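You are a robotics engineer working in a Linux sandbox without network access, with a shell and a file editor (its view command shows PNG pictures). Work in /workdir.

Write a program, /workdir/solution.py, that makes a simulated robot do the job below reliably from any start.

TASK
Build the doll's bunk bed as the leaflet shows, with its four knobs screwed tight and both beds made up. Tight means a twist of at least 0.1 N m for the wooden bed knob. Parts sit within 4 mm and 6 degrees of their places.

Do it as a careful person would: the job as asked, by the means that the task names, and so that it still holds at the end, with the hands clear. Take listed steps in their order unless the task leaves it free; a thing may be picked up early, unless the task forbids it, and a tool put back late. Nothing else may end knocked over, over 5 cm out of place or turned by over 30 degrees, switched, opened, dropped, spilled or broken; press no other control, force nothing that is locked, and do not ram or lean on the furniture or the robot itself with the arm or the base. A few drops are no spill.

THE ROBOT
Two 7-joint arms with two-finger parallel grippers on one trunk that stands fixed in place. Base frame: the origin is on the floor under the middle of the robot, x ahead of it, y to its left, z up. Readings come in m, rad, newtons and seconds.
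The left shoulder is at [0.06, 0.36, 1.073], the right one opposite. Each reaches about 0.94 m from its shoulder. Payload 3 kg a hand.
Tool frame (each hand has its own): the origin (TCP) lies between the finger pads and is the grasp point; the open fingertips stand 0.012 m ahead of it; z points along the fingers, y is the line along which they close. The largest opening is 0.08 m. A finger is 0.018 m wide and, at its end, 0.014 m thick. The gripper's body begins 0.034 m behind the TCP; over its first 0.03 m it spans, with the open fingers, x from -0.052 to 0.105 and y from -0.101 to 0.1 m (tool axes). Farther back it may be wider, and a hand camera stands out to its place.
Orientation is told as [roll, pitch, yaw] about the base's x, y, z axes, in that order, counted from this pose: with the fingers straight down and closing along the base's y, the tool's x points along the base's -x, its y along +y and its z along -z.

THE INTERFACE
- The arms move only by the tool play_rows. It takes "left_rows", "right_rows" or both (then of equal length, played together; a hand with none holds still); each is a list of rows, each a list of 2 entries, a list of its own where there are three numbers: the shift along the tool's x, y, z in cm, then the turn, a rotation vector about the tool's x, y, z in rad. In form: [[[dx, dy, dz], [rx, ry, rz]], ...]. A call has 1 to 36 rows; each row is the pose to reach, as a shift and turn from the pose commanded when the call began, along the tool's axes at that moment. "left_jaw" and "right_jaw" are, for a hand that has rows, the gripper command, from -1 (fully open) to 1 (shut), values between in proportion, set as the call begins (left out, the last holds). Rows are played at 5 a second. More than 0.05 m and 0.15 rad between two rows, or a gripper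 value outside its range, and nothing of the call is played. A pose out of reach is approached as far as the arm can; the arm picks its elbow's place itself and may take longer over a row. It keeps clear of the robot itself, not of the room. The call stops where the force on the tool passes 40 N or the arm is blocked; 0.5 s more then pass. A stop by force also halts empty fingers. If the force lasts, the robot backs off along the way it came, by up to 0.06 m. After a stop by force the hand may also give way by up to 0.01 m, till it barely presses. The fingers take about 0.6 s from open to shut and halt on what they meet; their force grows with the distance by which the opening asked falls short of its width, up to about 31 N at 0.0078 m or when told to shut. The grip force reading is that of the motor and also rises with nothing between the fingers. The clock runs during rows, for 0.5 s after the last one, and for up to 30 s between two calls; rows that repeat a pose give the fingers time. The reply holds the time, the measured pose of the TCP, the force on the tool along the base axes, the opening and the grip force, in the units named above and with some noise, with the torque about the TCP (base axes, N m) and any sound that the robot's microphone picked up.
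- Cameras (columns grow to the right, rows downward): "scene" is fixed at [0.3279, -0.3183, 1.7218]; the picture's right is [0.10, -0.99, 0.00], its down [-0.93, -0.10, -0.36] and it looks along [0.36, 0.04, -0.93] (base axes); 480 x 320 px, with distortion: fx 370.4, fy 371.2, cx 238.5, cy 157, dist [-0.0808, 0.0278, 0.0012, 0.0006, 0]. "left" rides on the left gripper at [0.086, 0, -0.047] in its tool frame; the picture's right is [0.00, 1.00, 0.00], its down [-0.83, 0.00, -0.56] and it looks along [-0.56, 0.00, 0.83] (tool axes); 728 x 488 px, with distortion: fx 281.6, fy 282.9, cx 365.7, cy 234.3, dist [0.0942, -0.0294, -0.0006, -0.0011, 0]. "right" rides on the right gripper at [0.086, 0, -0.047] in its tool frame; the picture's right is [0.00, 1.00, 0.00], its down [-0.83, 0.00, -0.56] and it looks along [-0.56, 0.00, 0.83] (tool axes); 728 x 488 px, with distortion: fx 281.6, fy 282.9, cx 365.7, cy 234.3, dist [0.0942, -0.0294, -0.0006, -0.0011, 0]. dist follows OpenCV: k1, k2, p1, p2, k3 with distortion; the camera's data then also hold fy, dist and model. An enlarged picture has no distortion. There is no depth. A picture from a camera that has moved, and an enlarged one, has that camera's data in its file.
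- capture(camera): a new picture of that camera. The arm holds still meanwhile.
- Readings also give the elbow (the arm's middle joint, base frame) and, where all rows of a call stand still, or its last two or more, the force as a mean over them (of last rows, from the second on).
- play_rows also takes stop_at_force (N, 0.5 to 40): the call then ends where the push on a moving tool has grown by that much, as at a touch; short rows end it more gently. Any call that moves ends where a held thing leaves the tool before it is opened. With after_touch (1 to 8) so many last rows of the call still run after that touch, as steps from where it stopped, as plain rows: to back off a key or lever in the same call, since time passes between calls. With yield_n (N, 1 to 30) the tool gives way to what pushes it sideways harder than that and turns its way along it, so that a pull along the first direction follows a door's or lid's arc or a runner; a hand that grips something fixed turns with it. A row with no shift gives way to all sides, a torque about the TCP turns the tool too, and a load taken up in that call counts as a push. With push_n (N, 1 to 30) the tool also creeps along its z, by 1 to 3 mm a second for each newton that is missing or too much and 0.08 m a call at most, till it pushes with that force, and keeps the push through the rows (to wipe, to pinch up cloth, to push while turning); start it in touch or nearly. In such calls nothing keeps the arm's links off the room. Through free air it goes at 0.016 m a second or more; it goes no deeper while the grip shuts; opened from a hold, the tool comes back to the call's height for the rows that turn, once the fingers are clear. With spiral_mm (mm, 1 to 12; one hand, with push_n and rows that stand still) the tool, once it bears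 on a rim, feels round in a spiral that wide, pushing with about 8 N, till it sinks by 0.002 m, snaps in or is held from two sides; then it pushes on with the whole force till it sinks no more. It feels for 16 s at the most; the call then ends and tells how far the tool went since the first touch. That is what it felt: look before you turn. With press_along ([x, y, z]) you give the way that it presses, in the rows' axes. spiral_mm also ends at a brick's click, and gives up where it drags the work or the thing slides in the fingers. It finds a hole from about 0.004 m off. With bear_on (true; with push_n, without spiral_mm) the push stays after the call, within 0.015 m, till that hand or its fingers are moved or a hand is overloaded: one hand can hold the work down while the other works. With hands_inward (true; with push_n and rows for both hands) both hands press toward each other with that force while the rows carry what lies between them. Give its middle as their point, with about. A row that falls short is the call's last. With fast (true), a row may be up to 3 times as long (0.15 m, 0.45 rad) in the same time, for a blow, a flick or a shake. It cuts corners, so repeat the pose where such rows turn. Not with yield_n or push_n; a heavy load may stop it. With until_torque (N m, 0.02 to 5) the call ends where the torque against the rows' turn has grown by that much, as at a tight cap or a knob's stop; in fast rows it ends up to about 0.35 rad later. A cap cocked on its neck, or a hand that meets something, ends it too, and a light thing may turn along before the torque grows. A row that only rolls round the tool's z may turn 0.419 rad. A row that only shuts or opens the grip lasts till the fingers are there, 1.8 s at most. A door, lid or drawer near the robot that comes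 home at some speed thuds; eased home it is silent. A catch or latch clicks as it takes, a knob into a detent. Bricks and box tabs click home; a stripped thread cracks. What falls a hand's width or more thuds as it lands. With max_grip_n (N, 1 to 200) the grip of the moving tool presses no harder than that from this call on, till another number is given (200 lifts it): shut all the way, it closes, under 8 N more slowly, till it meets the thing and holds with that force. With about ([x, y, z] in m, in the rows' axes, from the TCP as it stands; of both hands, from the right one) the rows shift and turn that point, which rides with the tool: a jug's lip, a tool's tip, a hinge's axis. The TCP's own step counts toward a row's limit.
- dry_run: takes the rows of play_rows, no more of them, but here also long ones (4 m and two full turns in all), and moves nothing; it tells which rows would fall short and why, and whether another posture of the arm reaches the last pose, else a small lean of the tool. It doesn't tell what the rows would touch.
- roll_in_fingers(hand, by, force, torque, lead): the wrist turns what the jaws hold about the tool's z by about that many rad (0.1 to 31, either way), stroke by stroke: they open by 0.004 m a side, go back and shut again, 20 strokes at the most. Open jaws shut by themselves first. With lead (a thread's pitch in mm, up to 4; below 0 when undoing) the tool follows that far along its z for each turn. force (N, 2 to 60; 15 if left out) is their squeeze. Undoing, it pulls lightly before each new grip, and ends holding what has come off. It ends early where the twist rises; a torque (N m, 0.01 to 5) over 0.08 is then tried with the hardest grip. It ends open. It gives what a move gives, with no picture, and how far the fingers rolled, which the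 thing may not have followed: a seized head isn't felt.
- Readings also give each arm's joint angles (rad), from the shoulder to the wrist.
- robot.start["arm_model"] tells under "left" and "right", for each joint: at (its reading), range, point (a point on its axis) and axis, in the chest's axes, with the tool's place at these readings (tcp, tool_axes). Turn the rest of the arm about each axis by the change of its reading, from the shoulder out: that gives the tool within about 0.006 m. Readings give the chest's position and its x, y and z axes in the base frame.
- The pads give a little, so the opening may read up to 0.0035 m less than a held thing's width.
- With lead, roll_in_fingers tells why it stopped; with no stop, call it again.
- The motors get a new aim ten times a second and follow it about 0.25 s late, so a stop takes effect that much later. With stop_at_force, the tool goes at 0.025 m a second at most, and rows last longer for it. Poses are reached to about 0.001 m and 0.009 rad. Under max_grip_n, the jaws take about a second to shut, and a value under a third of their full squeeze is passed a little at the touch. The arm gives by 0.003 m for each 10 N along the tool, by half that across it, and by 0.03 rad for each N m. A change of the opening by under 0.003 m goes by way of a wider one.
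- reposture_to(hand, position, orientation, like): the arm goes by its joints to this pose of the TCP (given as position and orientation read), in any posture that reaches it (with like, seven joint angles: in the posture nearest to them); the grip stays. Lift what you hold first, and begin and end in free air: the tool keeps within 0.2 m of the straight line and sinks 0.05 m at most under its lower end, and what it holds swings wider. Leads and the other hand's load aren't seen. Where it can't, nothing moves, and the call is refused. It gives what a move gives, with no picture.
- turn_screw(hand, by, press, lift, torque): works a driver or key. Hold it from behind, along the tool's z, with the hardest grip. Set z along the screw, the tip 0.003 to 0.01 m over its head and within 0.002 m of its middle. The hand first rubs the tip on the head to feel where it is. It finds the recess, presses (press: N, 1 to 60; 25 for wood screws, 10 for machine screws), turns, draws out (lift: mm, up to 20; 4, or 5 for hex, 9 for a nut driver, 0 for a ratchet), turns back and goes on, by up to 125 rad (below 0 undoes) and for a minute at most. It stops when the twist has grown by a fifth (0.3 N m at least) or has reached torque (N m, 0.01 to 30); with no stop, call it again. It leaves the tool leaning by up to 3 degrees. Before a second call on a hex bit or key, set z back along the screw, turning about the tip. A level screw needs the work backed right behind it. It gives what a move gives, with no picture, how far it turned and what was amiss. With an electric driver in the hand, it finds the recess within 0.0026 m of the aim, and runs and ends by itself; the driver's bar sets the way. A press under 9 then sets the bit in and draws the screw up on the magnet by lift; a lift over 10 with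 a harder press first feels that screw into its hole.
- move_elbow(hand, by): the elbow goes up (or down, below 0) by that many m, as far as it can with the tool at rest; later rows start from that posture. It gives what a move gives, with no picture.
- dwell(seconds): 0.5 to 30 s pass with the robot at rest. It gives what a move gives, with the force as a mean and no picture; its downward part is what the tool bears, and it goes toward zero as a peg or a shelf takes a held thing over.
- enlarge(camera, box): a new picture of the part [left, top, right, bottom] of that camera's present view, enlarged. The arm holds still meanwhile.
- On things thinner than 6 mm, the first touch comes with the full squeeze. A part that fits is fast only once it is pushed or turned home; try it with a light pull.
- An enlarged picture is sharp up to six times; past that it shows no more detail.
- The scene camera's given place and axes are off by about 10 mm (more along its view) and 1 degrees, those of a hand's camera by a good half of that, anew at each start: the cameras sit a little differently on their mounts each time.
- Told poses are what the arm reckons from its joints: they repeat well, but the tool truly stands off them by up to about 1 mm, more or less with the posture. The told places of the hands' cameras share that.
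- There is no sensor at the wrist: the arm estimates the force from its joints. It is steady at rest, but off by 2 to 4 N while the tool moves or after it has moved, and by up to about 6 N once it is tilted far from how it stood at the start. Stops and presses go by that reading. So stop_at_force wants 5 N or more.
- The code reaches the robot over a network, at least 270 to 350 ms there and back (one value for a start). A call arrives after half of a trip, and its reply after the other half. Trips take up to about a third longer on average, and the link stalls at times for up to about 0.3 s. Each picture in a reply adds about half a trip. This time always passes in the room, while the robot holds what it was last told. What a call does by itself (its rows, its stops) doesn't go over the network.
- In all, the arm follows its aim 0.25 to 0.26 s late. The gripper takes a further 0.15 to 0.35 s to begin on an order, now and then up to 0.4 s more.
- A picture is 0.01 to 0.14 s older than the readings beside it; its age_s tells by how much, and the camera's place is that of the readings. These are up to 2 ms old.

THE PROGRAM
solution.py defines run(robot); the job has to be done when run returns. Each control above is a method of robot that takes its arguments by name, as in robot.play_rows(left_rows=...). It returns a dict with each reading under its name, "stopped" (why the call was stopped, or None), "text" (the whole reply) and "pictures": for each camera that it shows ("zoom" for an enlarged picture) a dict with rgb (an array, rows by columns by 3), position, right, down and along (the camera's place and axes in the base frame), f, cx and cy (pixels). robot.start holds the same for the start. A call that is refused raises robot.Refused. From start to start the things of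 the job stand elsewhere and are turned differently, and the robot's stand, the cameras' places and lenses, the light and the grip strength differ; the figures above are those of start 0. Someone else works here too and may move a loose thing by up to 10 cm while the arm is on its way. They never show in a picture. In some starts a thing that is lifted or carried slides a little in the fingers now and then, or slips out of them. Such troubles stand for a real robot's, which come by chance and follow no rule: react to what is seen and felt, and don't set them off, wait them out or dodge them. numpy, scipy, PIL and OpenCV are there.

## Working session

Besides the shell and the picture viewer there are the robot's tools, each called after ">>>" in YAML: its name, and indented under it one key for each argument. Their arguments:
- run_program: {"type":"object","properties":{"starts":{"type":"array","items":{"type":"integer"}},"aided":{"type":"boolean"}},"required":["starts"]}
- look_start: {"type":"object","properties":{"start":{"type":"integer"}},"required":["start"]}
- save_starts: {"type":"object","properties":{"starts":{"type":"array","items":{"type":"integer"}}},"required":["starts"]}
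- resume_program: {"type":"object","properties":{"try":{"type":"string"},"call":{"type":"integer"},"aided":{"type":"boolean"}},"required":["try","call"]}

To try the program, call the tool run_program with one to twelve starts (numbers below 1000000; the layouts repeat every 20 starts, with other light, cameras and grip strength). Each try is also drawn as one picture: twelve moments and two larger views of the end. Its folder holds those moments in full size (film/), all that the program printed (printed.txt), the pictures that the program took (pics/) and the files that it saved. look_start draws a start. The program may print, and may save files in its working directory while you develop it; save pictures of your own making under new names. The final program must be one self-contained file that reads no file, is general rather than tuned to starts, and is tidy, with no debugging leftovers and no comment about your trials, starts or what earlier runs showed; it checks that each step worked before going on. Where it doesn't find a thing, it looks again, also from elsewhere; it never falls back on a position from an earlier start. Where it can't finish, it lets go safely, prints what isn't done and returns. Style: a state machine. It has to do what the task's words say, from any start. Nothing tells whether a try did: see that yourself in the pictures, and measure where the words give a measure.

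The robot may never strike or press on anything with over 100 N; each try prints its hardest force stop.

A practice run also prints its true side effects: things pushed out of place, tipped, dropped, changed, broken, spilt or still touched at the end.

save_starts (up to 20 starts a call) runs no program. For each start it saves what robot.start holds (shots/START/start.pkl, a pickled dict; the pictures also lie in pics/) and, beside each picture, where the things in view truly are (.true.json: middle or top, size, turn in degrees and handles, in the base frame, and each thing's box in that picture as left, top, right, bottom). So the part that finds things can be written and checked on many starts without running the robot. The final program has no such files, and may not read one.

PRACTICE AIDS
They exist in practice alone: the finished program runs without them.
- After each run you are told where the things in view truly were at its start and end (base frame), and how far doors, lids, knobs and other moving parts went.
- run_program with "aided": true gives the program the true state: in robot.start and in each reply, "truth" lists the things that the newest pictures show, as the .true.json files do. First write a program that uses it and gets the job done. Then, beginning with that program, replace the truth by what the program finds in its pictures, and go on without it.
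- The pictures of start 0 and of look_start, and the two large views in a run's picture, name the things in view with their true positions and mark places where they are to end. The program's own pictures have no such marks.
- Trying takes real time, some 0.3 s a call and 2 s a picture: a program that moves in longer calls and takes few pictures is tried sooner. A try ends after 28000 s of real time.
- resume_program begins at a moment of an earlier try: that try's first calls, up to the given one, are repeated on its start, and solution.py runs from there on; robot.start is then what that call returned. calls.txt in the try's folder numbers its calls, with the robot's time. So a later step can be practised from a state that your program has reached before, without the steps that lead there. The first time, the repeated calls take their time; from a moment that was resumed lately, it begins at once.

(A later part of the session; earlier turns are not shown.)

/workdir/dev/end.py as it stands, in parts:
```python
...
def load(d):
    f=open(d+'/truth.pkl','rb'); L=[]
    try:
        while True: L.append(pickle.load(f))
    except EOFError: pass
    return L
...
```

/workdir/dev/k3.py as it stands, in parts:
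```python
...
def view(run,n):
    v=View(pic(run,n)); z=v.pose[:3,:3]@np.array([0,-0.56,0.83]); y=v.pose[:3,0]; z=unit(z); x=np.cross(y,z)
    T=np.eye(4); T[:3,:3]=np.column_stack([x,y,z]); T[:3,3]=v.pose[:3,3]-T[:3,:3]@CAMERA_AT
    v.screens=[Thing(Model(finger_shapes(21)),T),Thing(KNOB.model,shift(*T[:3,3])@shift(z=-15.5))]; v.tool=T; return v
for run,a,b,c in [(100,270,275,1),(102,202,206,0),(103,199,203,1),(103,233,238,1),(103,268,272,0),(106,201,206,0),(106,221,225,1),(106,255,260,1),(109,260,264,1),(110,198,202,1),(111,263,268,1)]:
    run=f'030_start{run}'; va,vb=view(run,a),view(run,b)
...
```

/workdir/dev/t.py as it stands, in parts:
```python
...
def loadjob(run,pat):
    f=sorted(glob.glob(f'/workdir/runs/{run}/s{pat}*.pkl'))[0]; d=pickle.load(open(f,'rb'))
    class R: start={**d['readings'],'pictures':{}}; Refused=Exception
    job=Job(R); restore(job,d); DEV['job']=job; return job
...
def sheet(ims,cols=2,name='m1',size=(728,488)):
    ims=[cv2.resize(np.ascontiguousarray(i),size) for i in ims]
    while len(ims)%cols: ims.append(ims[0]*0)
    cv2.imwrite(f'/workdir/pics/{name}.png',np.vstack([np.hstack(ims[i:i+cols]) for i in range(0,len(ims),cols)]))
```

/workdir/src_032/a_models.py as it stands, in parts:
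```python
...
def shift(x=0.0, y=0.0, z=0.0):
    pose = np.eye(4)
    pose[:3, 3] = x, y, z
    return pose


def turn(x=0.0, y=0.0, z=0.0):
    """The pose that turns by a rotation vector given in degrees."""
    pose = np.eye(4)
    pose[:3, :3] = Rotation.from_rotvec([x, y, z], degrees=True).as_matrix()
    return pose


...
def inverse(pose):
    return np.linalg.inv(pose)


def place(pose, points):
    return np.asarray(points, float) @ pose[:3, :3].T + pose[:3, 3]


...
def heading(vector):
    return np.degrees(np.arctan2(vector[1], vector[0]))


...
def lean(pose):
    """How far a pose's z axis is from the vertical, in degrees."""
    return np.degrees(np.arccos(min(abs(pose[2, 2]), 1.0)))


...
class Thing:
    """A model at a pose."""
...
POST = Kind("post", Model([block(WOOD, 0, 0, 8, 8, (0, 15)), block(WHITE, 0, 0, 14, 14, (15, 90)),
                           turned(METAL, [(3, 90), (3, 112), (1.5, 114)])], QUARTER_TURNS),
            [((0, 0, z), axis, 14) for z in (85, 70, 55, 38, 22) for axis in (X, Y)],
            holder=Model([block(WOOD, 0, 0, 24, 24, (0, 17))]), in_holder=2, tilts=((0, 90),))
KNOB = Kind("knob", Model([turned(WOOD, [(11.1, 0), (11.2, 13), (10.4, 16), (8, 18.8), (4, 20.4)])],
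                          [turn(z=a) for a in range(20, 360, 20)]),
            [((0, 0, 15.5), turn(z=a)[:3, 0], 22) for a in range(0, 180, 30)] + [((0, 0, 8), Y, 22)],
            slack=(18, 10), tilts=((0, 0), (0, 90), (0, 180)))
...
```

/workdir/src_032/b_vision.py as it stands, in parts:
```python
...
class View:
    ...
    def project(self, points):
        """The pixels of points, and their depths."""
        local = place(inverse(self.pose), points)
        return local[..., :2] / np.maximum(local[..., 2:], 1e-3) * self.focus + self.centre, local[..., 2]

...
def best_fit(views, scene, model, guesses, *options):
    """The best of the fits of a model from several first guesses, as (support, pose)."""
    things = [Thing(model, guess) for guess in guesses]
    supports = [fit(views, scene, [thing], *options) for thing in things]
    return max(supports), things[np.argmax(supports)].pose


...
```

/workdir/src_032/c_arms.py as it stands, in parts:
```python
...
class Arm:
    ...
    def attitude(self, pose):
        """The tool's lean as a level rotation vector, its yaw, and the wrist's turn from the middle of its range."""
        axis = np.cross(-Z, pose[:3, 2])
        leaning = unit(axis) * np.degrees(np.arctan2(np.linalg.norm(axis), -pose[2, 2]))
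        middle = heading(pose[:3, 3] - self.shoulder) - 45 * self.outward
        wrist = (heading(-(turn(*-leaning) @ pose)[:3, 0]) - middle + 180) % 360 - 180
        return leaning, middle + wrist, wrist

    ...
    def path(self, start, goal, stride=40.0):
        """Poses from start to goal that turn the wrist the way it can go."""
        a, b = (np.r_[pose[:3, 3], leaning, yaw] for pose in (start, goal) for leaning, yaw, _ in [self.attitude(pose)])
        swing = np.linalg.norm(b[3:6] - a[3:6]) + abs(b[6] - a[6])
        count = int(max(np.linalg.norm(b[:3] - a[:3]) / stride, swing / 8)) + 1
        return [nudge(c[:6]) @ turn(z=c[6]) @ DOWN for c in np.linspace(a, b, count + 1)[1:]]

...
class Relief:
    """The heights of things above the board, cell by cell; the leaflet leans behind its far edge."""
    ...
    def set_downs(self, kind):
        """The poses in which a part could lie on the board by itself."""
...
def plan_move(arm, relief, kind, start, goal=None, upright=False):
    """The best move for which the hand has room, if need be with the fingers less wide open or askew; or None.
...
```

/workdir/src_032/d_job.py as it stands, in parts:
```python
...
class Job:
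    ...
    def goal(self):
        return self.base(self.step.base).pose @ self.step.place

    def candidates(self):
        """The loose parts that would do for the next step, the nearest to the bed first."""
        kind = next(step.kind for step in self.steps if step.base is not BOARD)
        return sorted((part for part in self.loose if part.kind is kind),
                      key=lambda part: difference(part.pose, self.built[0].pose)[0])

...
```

View /workdir/pics/m1.png

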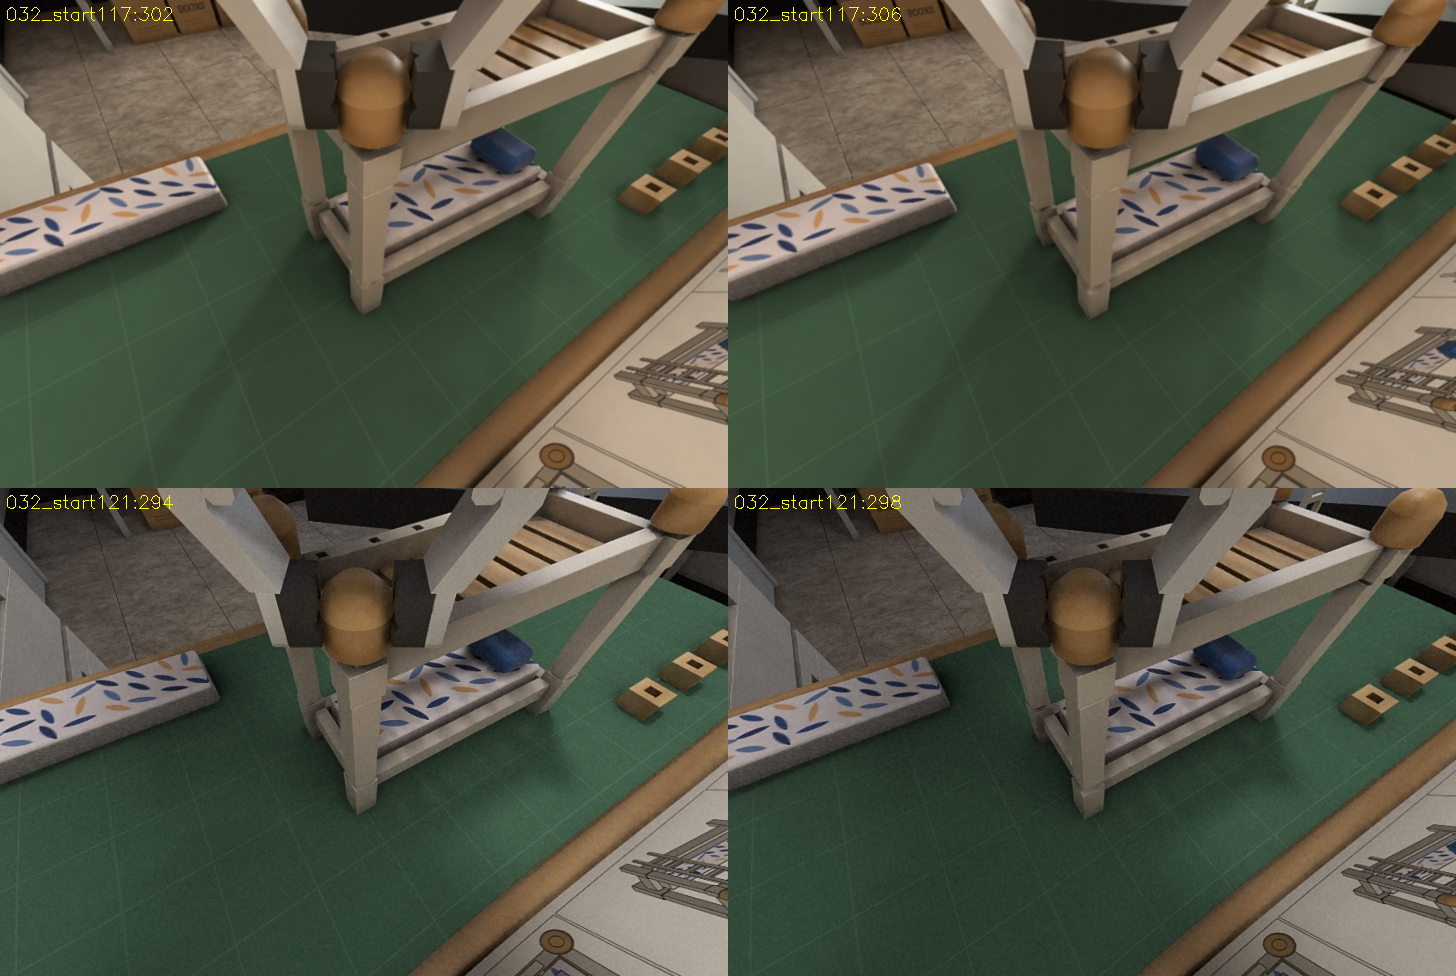

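View /workdir/pics/m2.png

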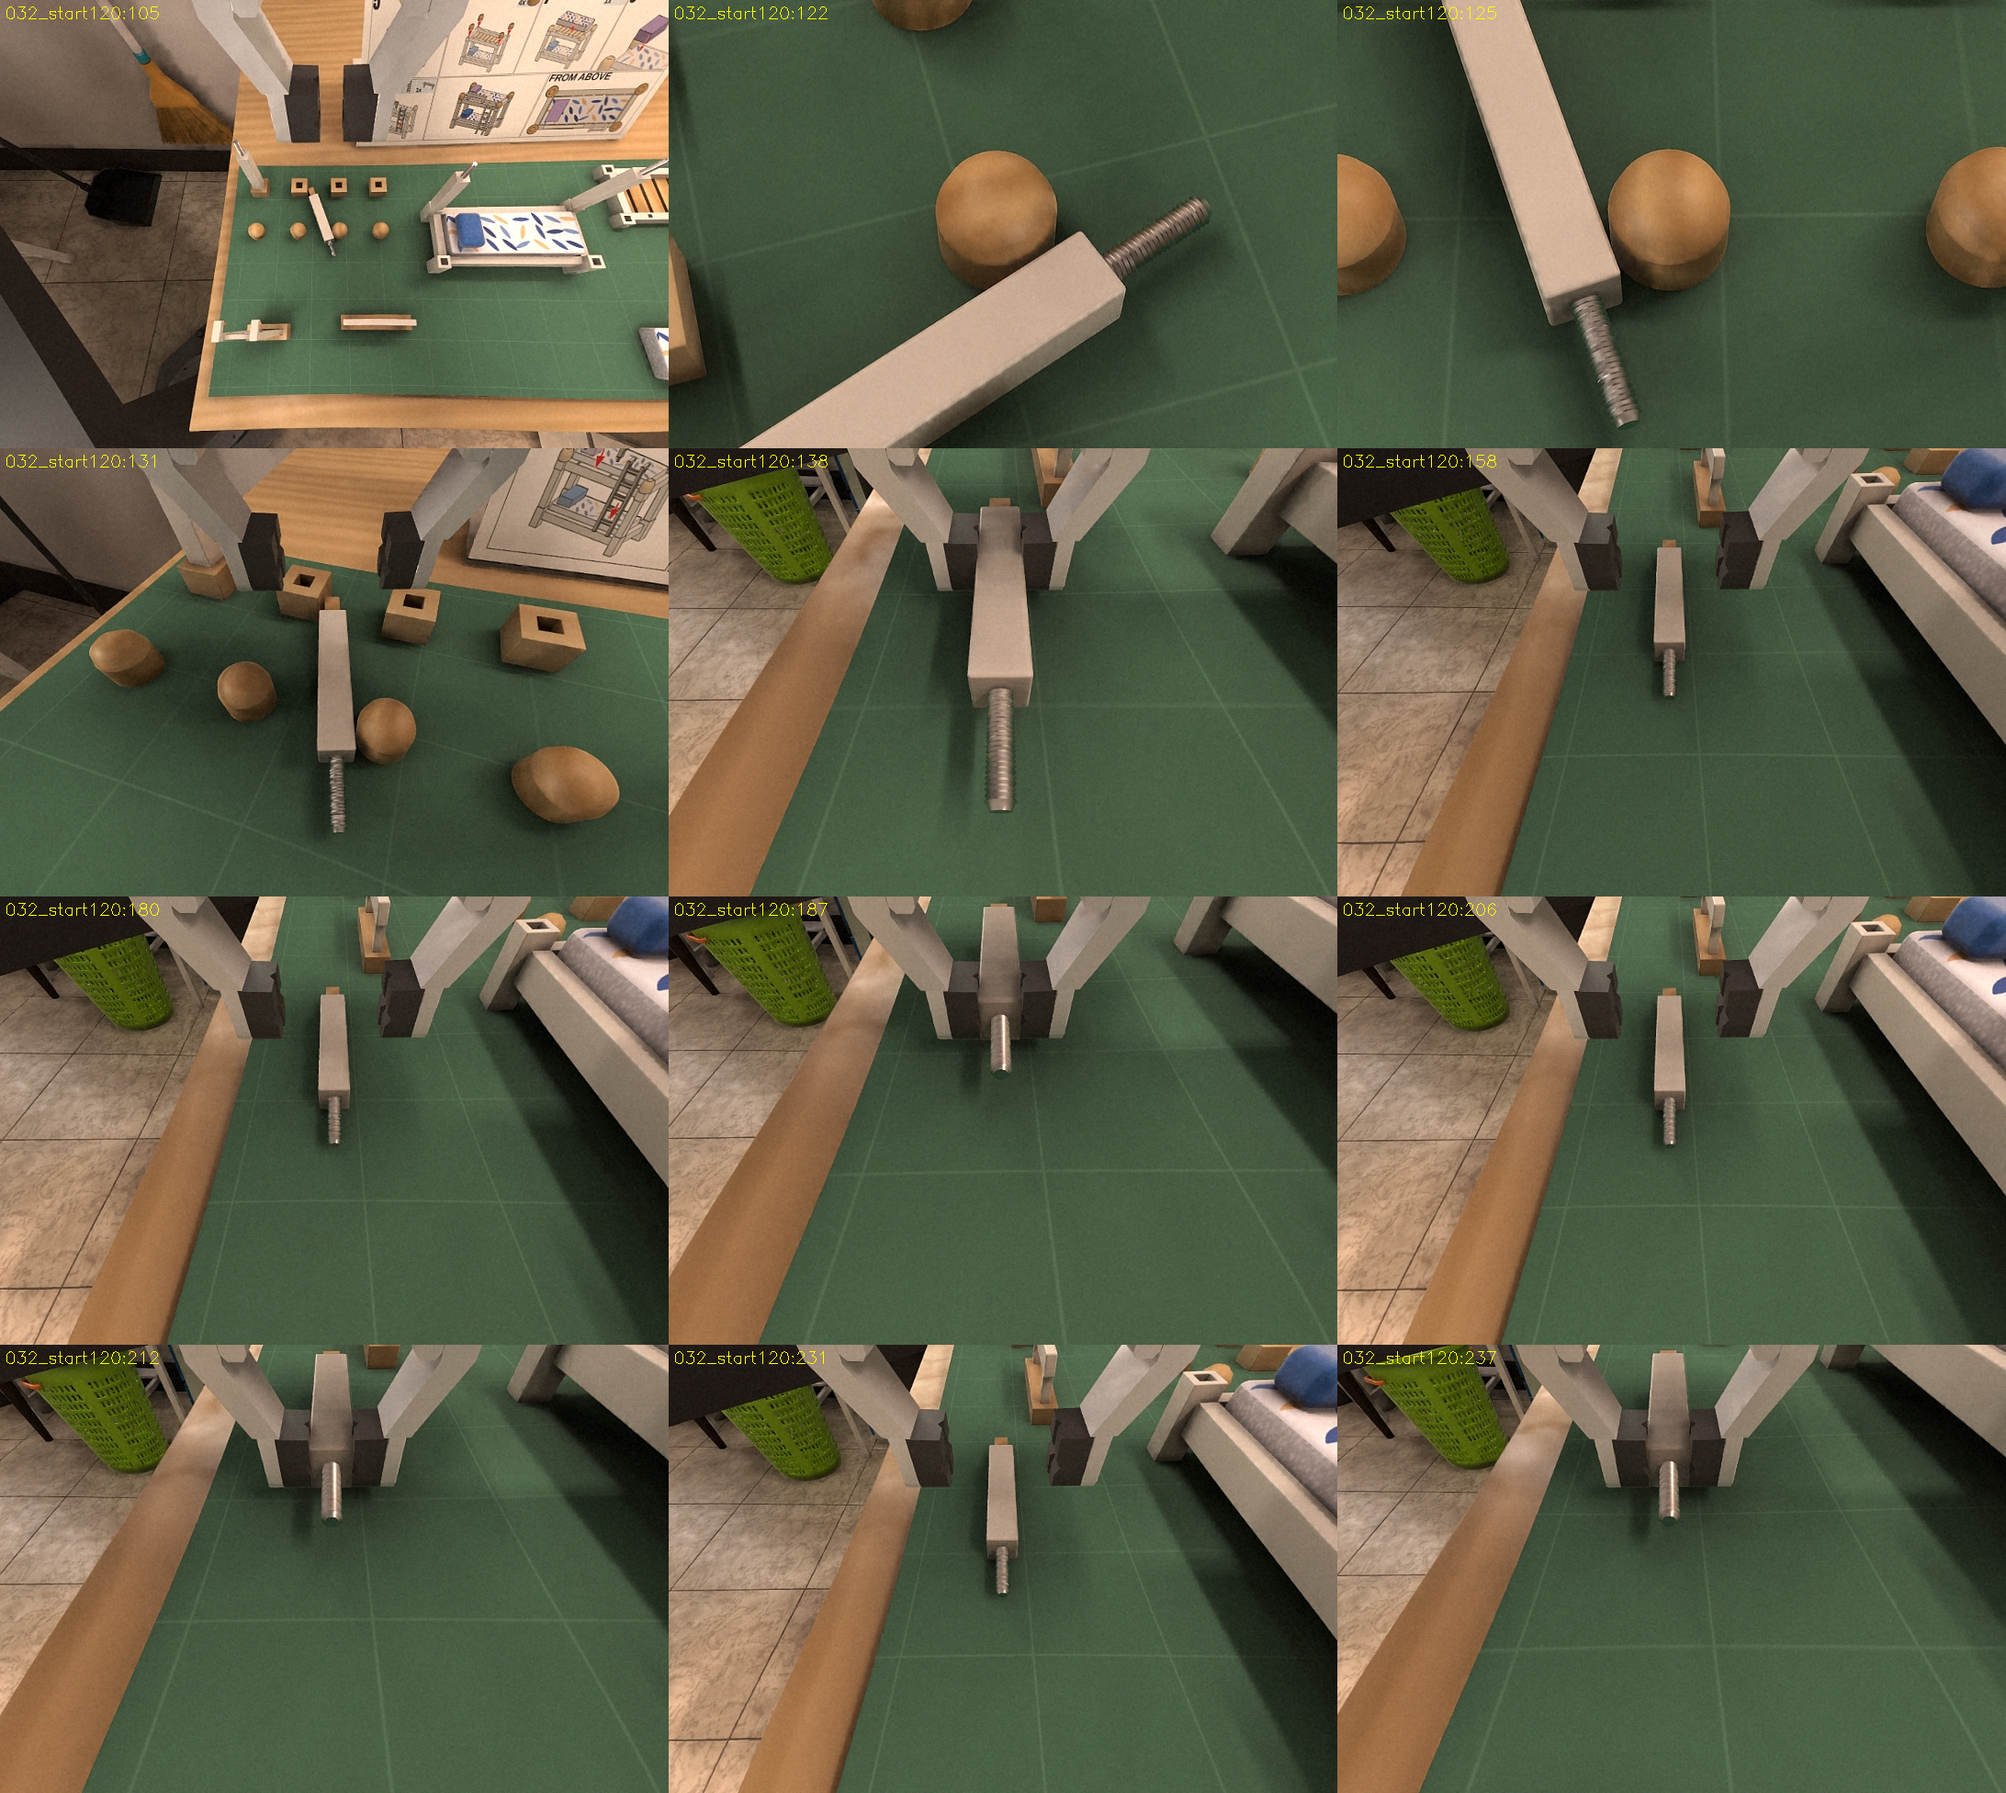

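```bash
cd /workdir && cat > dev/k4.py <<'EOF'
exec(open('/workdir/dev/k3.py').read().split('for run,a,b,c in')[0])
S=[('030',*x) for x in [(100,270,275,1),(102,202,206,0),(103,199,203,1),(103,233,238,1),(103,268,272,0),(106,201,206,0),(106,221,225,1),(106,255,260,1),(109,260,264,1),(110,198,202,1),(111,263,268,1)]]
S+=[('032',*x) for x in [(112,350,354,1),(113,198,202,1),(114,200,205,0),(114,220,224,0),(114,294,299,1),(115,200,205,0),(115,220,224,0),(115,321,325,1),(115,355,360,1),(116,200,205,0),(117,206,210,1),(117,241,245,1),(117,302,306,1),(118,198,202,1),(118,233,237,1),(121,199,203,1),(121,233,238,1),(121,294,298,1),(122,199,203,1)]]
ims=[]
for p,run,a,b,c in S:
    run=f'{p}_start{run}'; va,vb=view(run,a),view(run,b)
    # the tool's place, refined by the held knob, stands in for the calibration
    k=Thing(KNOB.model,shift(*va.tool[:3,3])@shift(z=-15.5)); va.screens=[]
    s,kp=best_fit([va],[],KNOB.model,[shift(x,y)@k.pose for x in (-8,-4,0,4,8) for y in (-8,-4,0,4,8)],(6,6,3,0,0,0),3) if 0 else (0,k.pose)
    px=va.project(va.tool[:3,3])[0].astype(int)
    def crop(v): return np.ascontiguousarray(v.rgb[px[1]-110:px[1]+40,px[0]-60:px[0]+60].clip(0,255).astype(np.uint8)[::-1,::-1,::-1])
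    im=np.hstack([crop(va),crop(vb)]); cv2.putText(im,f'{run[-3:]} {"C" if c else "F"}',(2,12),0,0.45,(0,255,255),1); ims.append(im)
sheet(ims,6,'m1',(320,200))
EOF
python dev/k4.py; cat > /tmp/p.py <<'EOF'
exec(open('/workdir/dev/t.py').read())
f=[f for f in sorted(glob.glob('/workdir/runs/026_start80/s*_choose.pkl')) if len(pickle.load(open(f,'rb'))['steps'])==11][0]
job=loadjob('026_start80',os.path.basename(f)[1:-4]); arm=job.right
part=job.candidates()[0]; job.loose.remove(part); relief=Relief(job.board,job.standing)
for a in relief.set_downs(POST):
    m=plan_move(arm,relief,POST,a,job.goal)
    if m:
        pert=[shift(z=-1)@a,shift(z=1)@a,a@turn(z=3),a@turn(z=-3)]+[shift(*place(a,POST.model.middle))@turn(z=t)@shift(*-place(a,POST.model.middle))@a for t in (-4,4)]+[shift(x,y)@a for x,y in ((3,0),(-3,0),(0,3),(0,-3))]
        pick=a@m.hold; put=job.goal@m.twin@m.hold
        print(place(a,POST.model.middle),round(heading(a[:3,2])),'lean',round(lean(pick)),round(lean(put)),'wr',round(arm.attitude(pick)[2]),round(arm.attitude(put)[2]),place(inverse(m.hold),m.point),[int(bool(plan_move(arm,relief,POST,p,job.goal))) for p in pert],flush=True)
EOF
time timeout 150 python /tmp/p.py
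```

```text
[ 541.7  -273.81  736.05] -45 lean 30 60 wr -97 -5 [-4.77 -0.    8.26] [0, 1, 1, 1, 1, 1, 1, 1, 1, 1]
[ 541.7  -273.81  736.05] -90 lean 42 48 wr -142 -97 [-6.32 -0.    7.02] [1, 1, 1, 1, 1, 1, 1, 1, 1, 1]
[ 591.34 -323.17  736.05] 135 lean 30 60 wr 84 -5 [-4.77  0.    8.26] [0, 1, 1, 1, 1, 1, 1, 1, 1, 1]
[ 591.34 -323.17  736.05] -180 lean 42 48 wr 131 85 [-6.32 -0.    7.02] [1, 1, 1, 1, 1, 1, 1, 1, 1, 1]
[ 591.34 -323.17  736.05] -90 lean 42 48 wr -136 -97 [-6.32 -0.    7.02] [1, 1, 1, 1, 1, 1, 1, 1, 1, 1]
[ 865.39 -465.94  736.05] 135 lean 36 54 wr 96 85 [-5.58  0.    7.68] [1, 1, 1, 1, 1, 1, 1, 1, 1, 1]
[ 865.39 -465.94  736.05] -180 lean 36 54 wr 143 85 [-5.58  0.    7.68] [1, 1, 1, 1, 1, 1, 1, 1, 1, 1]
[ 772.48 -366.5   736.05] -90 lean 36 54 wr -132 -5 [-5.58  0.    7.68] [1, 1, 1, 1, 1, 1, 1, 1, 1, 1]
real	1m3.427s
user	1m17.091s
sys	0m0.150s
```

View /workdir/pics/m1.png

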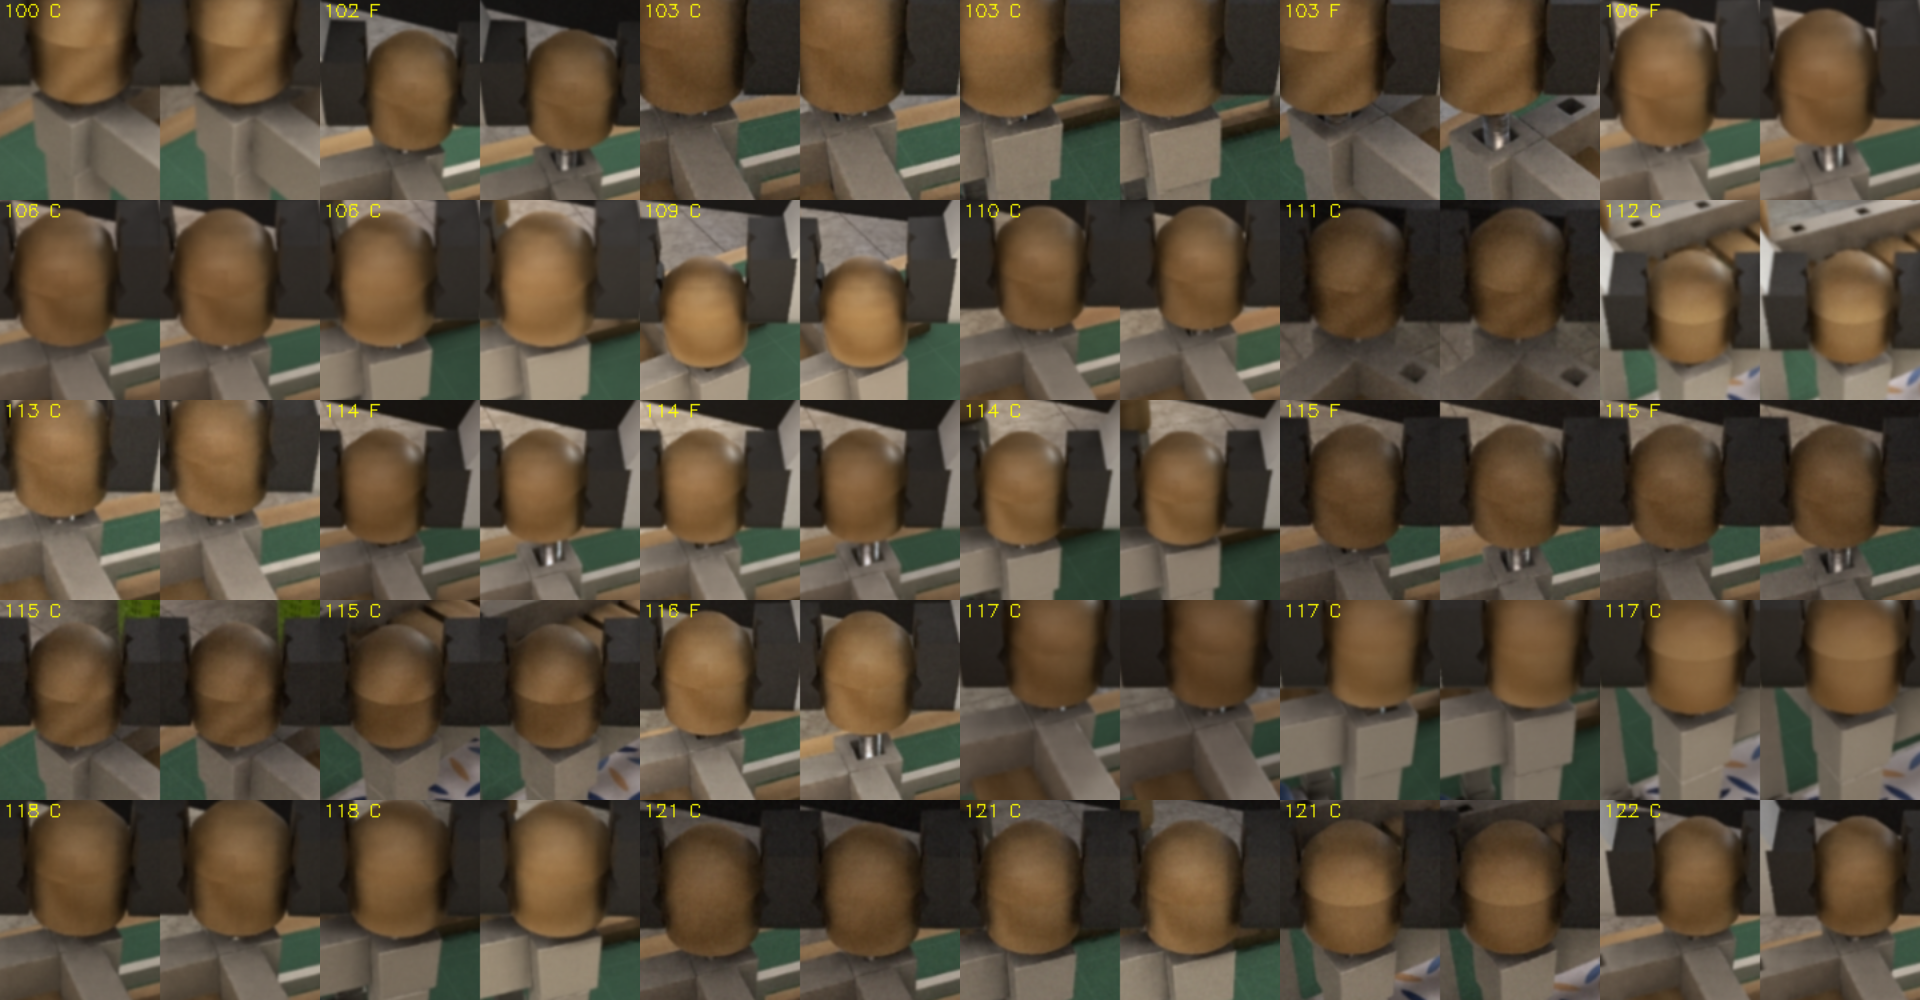

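```bash
cd /workdir; wc -l src/*; grep -n "def " src/d_job* src/c_arms* | head -150
```

```text
   340 src/a_models.py
   524 src/b_vision.py
   342 src/c_arms.py
   681 src/d_job.py
   124 src/z_dev.py
  2011 total
src/d_job.py:23:    def __init__(self, robot):
src/d_job.py:36:    def run(self):
src/d_job.py:49:    def standing(self):
src/d_job.py:54:    def scene(self):
src/d_job.py:58:    def step(self):
src/d_job.py:61:    def base(self, kind):
src/d_job.py:65:    def goal(self):
src/d_job.py:68:    def candidates(self):
src/d_job.py:76:    def travel(self, arm, goal, gap=15, opening=None):
src/d_job.py:87:    def rise(self, arm, gap=25):
src/d_job.py:90:    def park(self, arm):
src/d_job.py:97:    def viewpoint(self, target, distance, yaw, slope):
src/d_job.py:104:    def look_from(self, target, distance, yaw, slope):
src/d_job.py:109:    def look(self):
src/d_job.py:115:    def overview(self, veer=0):
src/d_job.py:122:    def bed_views(self):
src/d_job.py:127:    def views_around(self, part, enlarged=False):
src/d_job.py:139:    def follow_bed(self, views, frame, about):
src/d_job.py:156:    def move_bed(self, change):
src/d_job.py:160:    def locate_bed(self, views):
src/d_job.py:175:    def check_bed(self, views):
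src/d_job.py:179:    def follow_part(self, views, part):
src/d_job.py:192:    def find_in_holder(self, views, kind, plan):
src/d_job.py:208:    def find_part(self, views, kind):
src/d_job.py:223:    def missing(self, kind):
src/d_job.py:227:    def take_stock(self, views):
src/d_job.py:243:    def look_closely(self, knob):
src/d_job.py:250:    def follow_held(self, views):
src/d_job.py:270:    def still_held(self):
src/d_job.py:276:    def find_board(self):
src/d_job.py:289:    def calibrate_camera(self):
src/d_job.py:324:    def survey(self):
src/d_job.py:340:    def route(self, part, without=None):
src/d_job.py:344:    def choose(self):
src/d_job.py:365:    def clear_way(self):
src/d_job.py:377:    def begin(self, part, move, end):
src/d_job.py:383:    def approach(self):
src/d_job.py:392:    def grasp(self):
src/d_job.py:410:    def let_go(self, opening):
src/d_job.py:417:    def put_pose(self, height=0.0):
src/d_job.py:421:    def carry(self):
src/d_job.py:427:    def align(self):
src/d_job.py:449:    def seat(self):
src/d_job.py:465:    def catch_thread(self):
src/d_job.py:484:    def run_down(self):
src/d_job.py:495:    def release(self):
src/d_job.py:507:    def sits_right(self, views, part, step):
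src/d_job.py:521:    def take_back(self, part):
src/d_job.py:527:    def check(self):
src/d_job.py:539:    def tick_off(self, part):
src/d_job.py:546:    def inspect(self):
src/d_job.py:559:    def hold_bed(self, arm, end):
src/d_job.py:571:    def take_knob(self, arm, point, wrist, squeeze):
src/d_job.py:579:    def tighten(self, arm, knob, step):
src/d_job.py:610:    def tighten_knobs(self):
src/d_job.py:631:    def recover(self):
src/d_job.py:649:    def put_down(self):
src/d_job.py:665:    def give_up(self):
src/d_job.py:675:    def finish(self):
src/d_job.py:680:def run(robot):
src/c_arms.py:18:def tool_pose(position, yaw, pitch=0.0, roll=0.0):
src/c_arms.py:23:def looking_at(target, distance, yaw, slope):
src/c_arms.py:31:    def __init__(self, robot, side, readings):
src/c_arms.py:41:    def pose(self):
src/c_arms.py:47:    def opening(self):
src/c_arms.py:51:    def twisted(self):
src/c_arms.py:55:    def holds(self, width):
src/c_arms.py:58:    def call(self, control, **arguments):
src/c_arms.py:69:    def attitude(self, pose):
src/c_arms.py:77:    def upright(self, position, wrist):
src/c_arms.py:81:    def reaches(self, pose):
src/c_arms.py:87:    def clearance(self, relief, pose, points, wide=False):
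src/c_arms.py:92:    def path(self, start, goal, stride=40.0):
src/c_arms.py:101:    def play(self, rows, opening=None, **options):
src/c_arms.py:113:    def follow(self, poses, **options):
src/c_arms.py:128:    def move(self, *waypoints, stride=40.0, **options):
src/c_arms.py:142:    def feel_to(self, *waypoints, force=8.0):
src/c_arms.py:147:    def press(self, force, rows=3, **options):
src/c_arms.py:150:    def set_fingers(self, opening, **options):
src/c_arms.py:153:    def roll(self, angle, sink=0.0, stride=23.5, wait=0, lift=0.0, **options):
src/c_arms.py:159:    def untwist(self):
src/c_arms.py:164:    def test_twist(self, torque, squeeze):
src/c_arms.py:172:    def look(self):
src/c_arms.py:175:    def zoom(self, wide, points):
src/c_arms.py:183:    def view(self, picture):
src/c_arms.py:194:    def __init__(self, board, things):
src/c_arms.py:206:    def gap(self, pose, points, wide=False):
src/c_arms.py:212:    def free_places(self, count):
src/c_arms.py:222:    def set_downs(self, kind):
src/c_arms.py:249:def moves_in_reach(arm, kind, start, goal, upright, rolls):
src/c_arms.py:282:def comes_free(model, pose, hold, points):
src/c_arms.py:289:def plan_move(arm, relief, kind, start, goal=None, upright=False):
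src/c_arms.py:312:def plan_set_down(arm, relief, kind, start, aside):
src/c_arms.py:325:def plan_route(arm, relief, kind, start, goal, upright):
```

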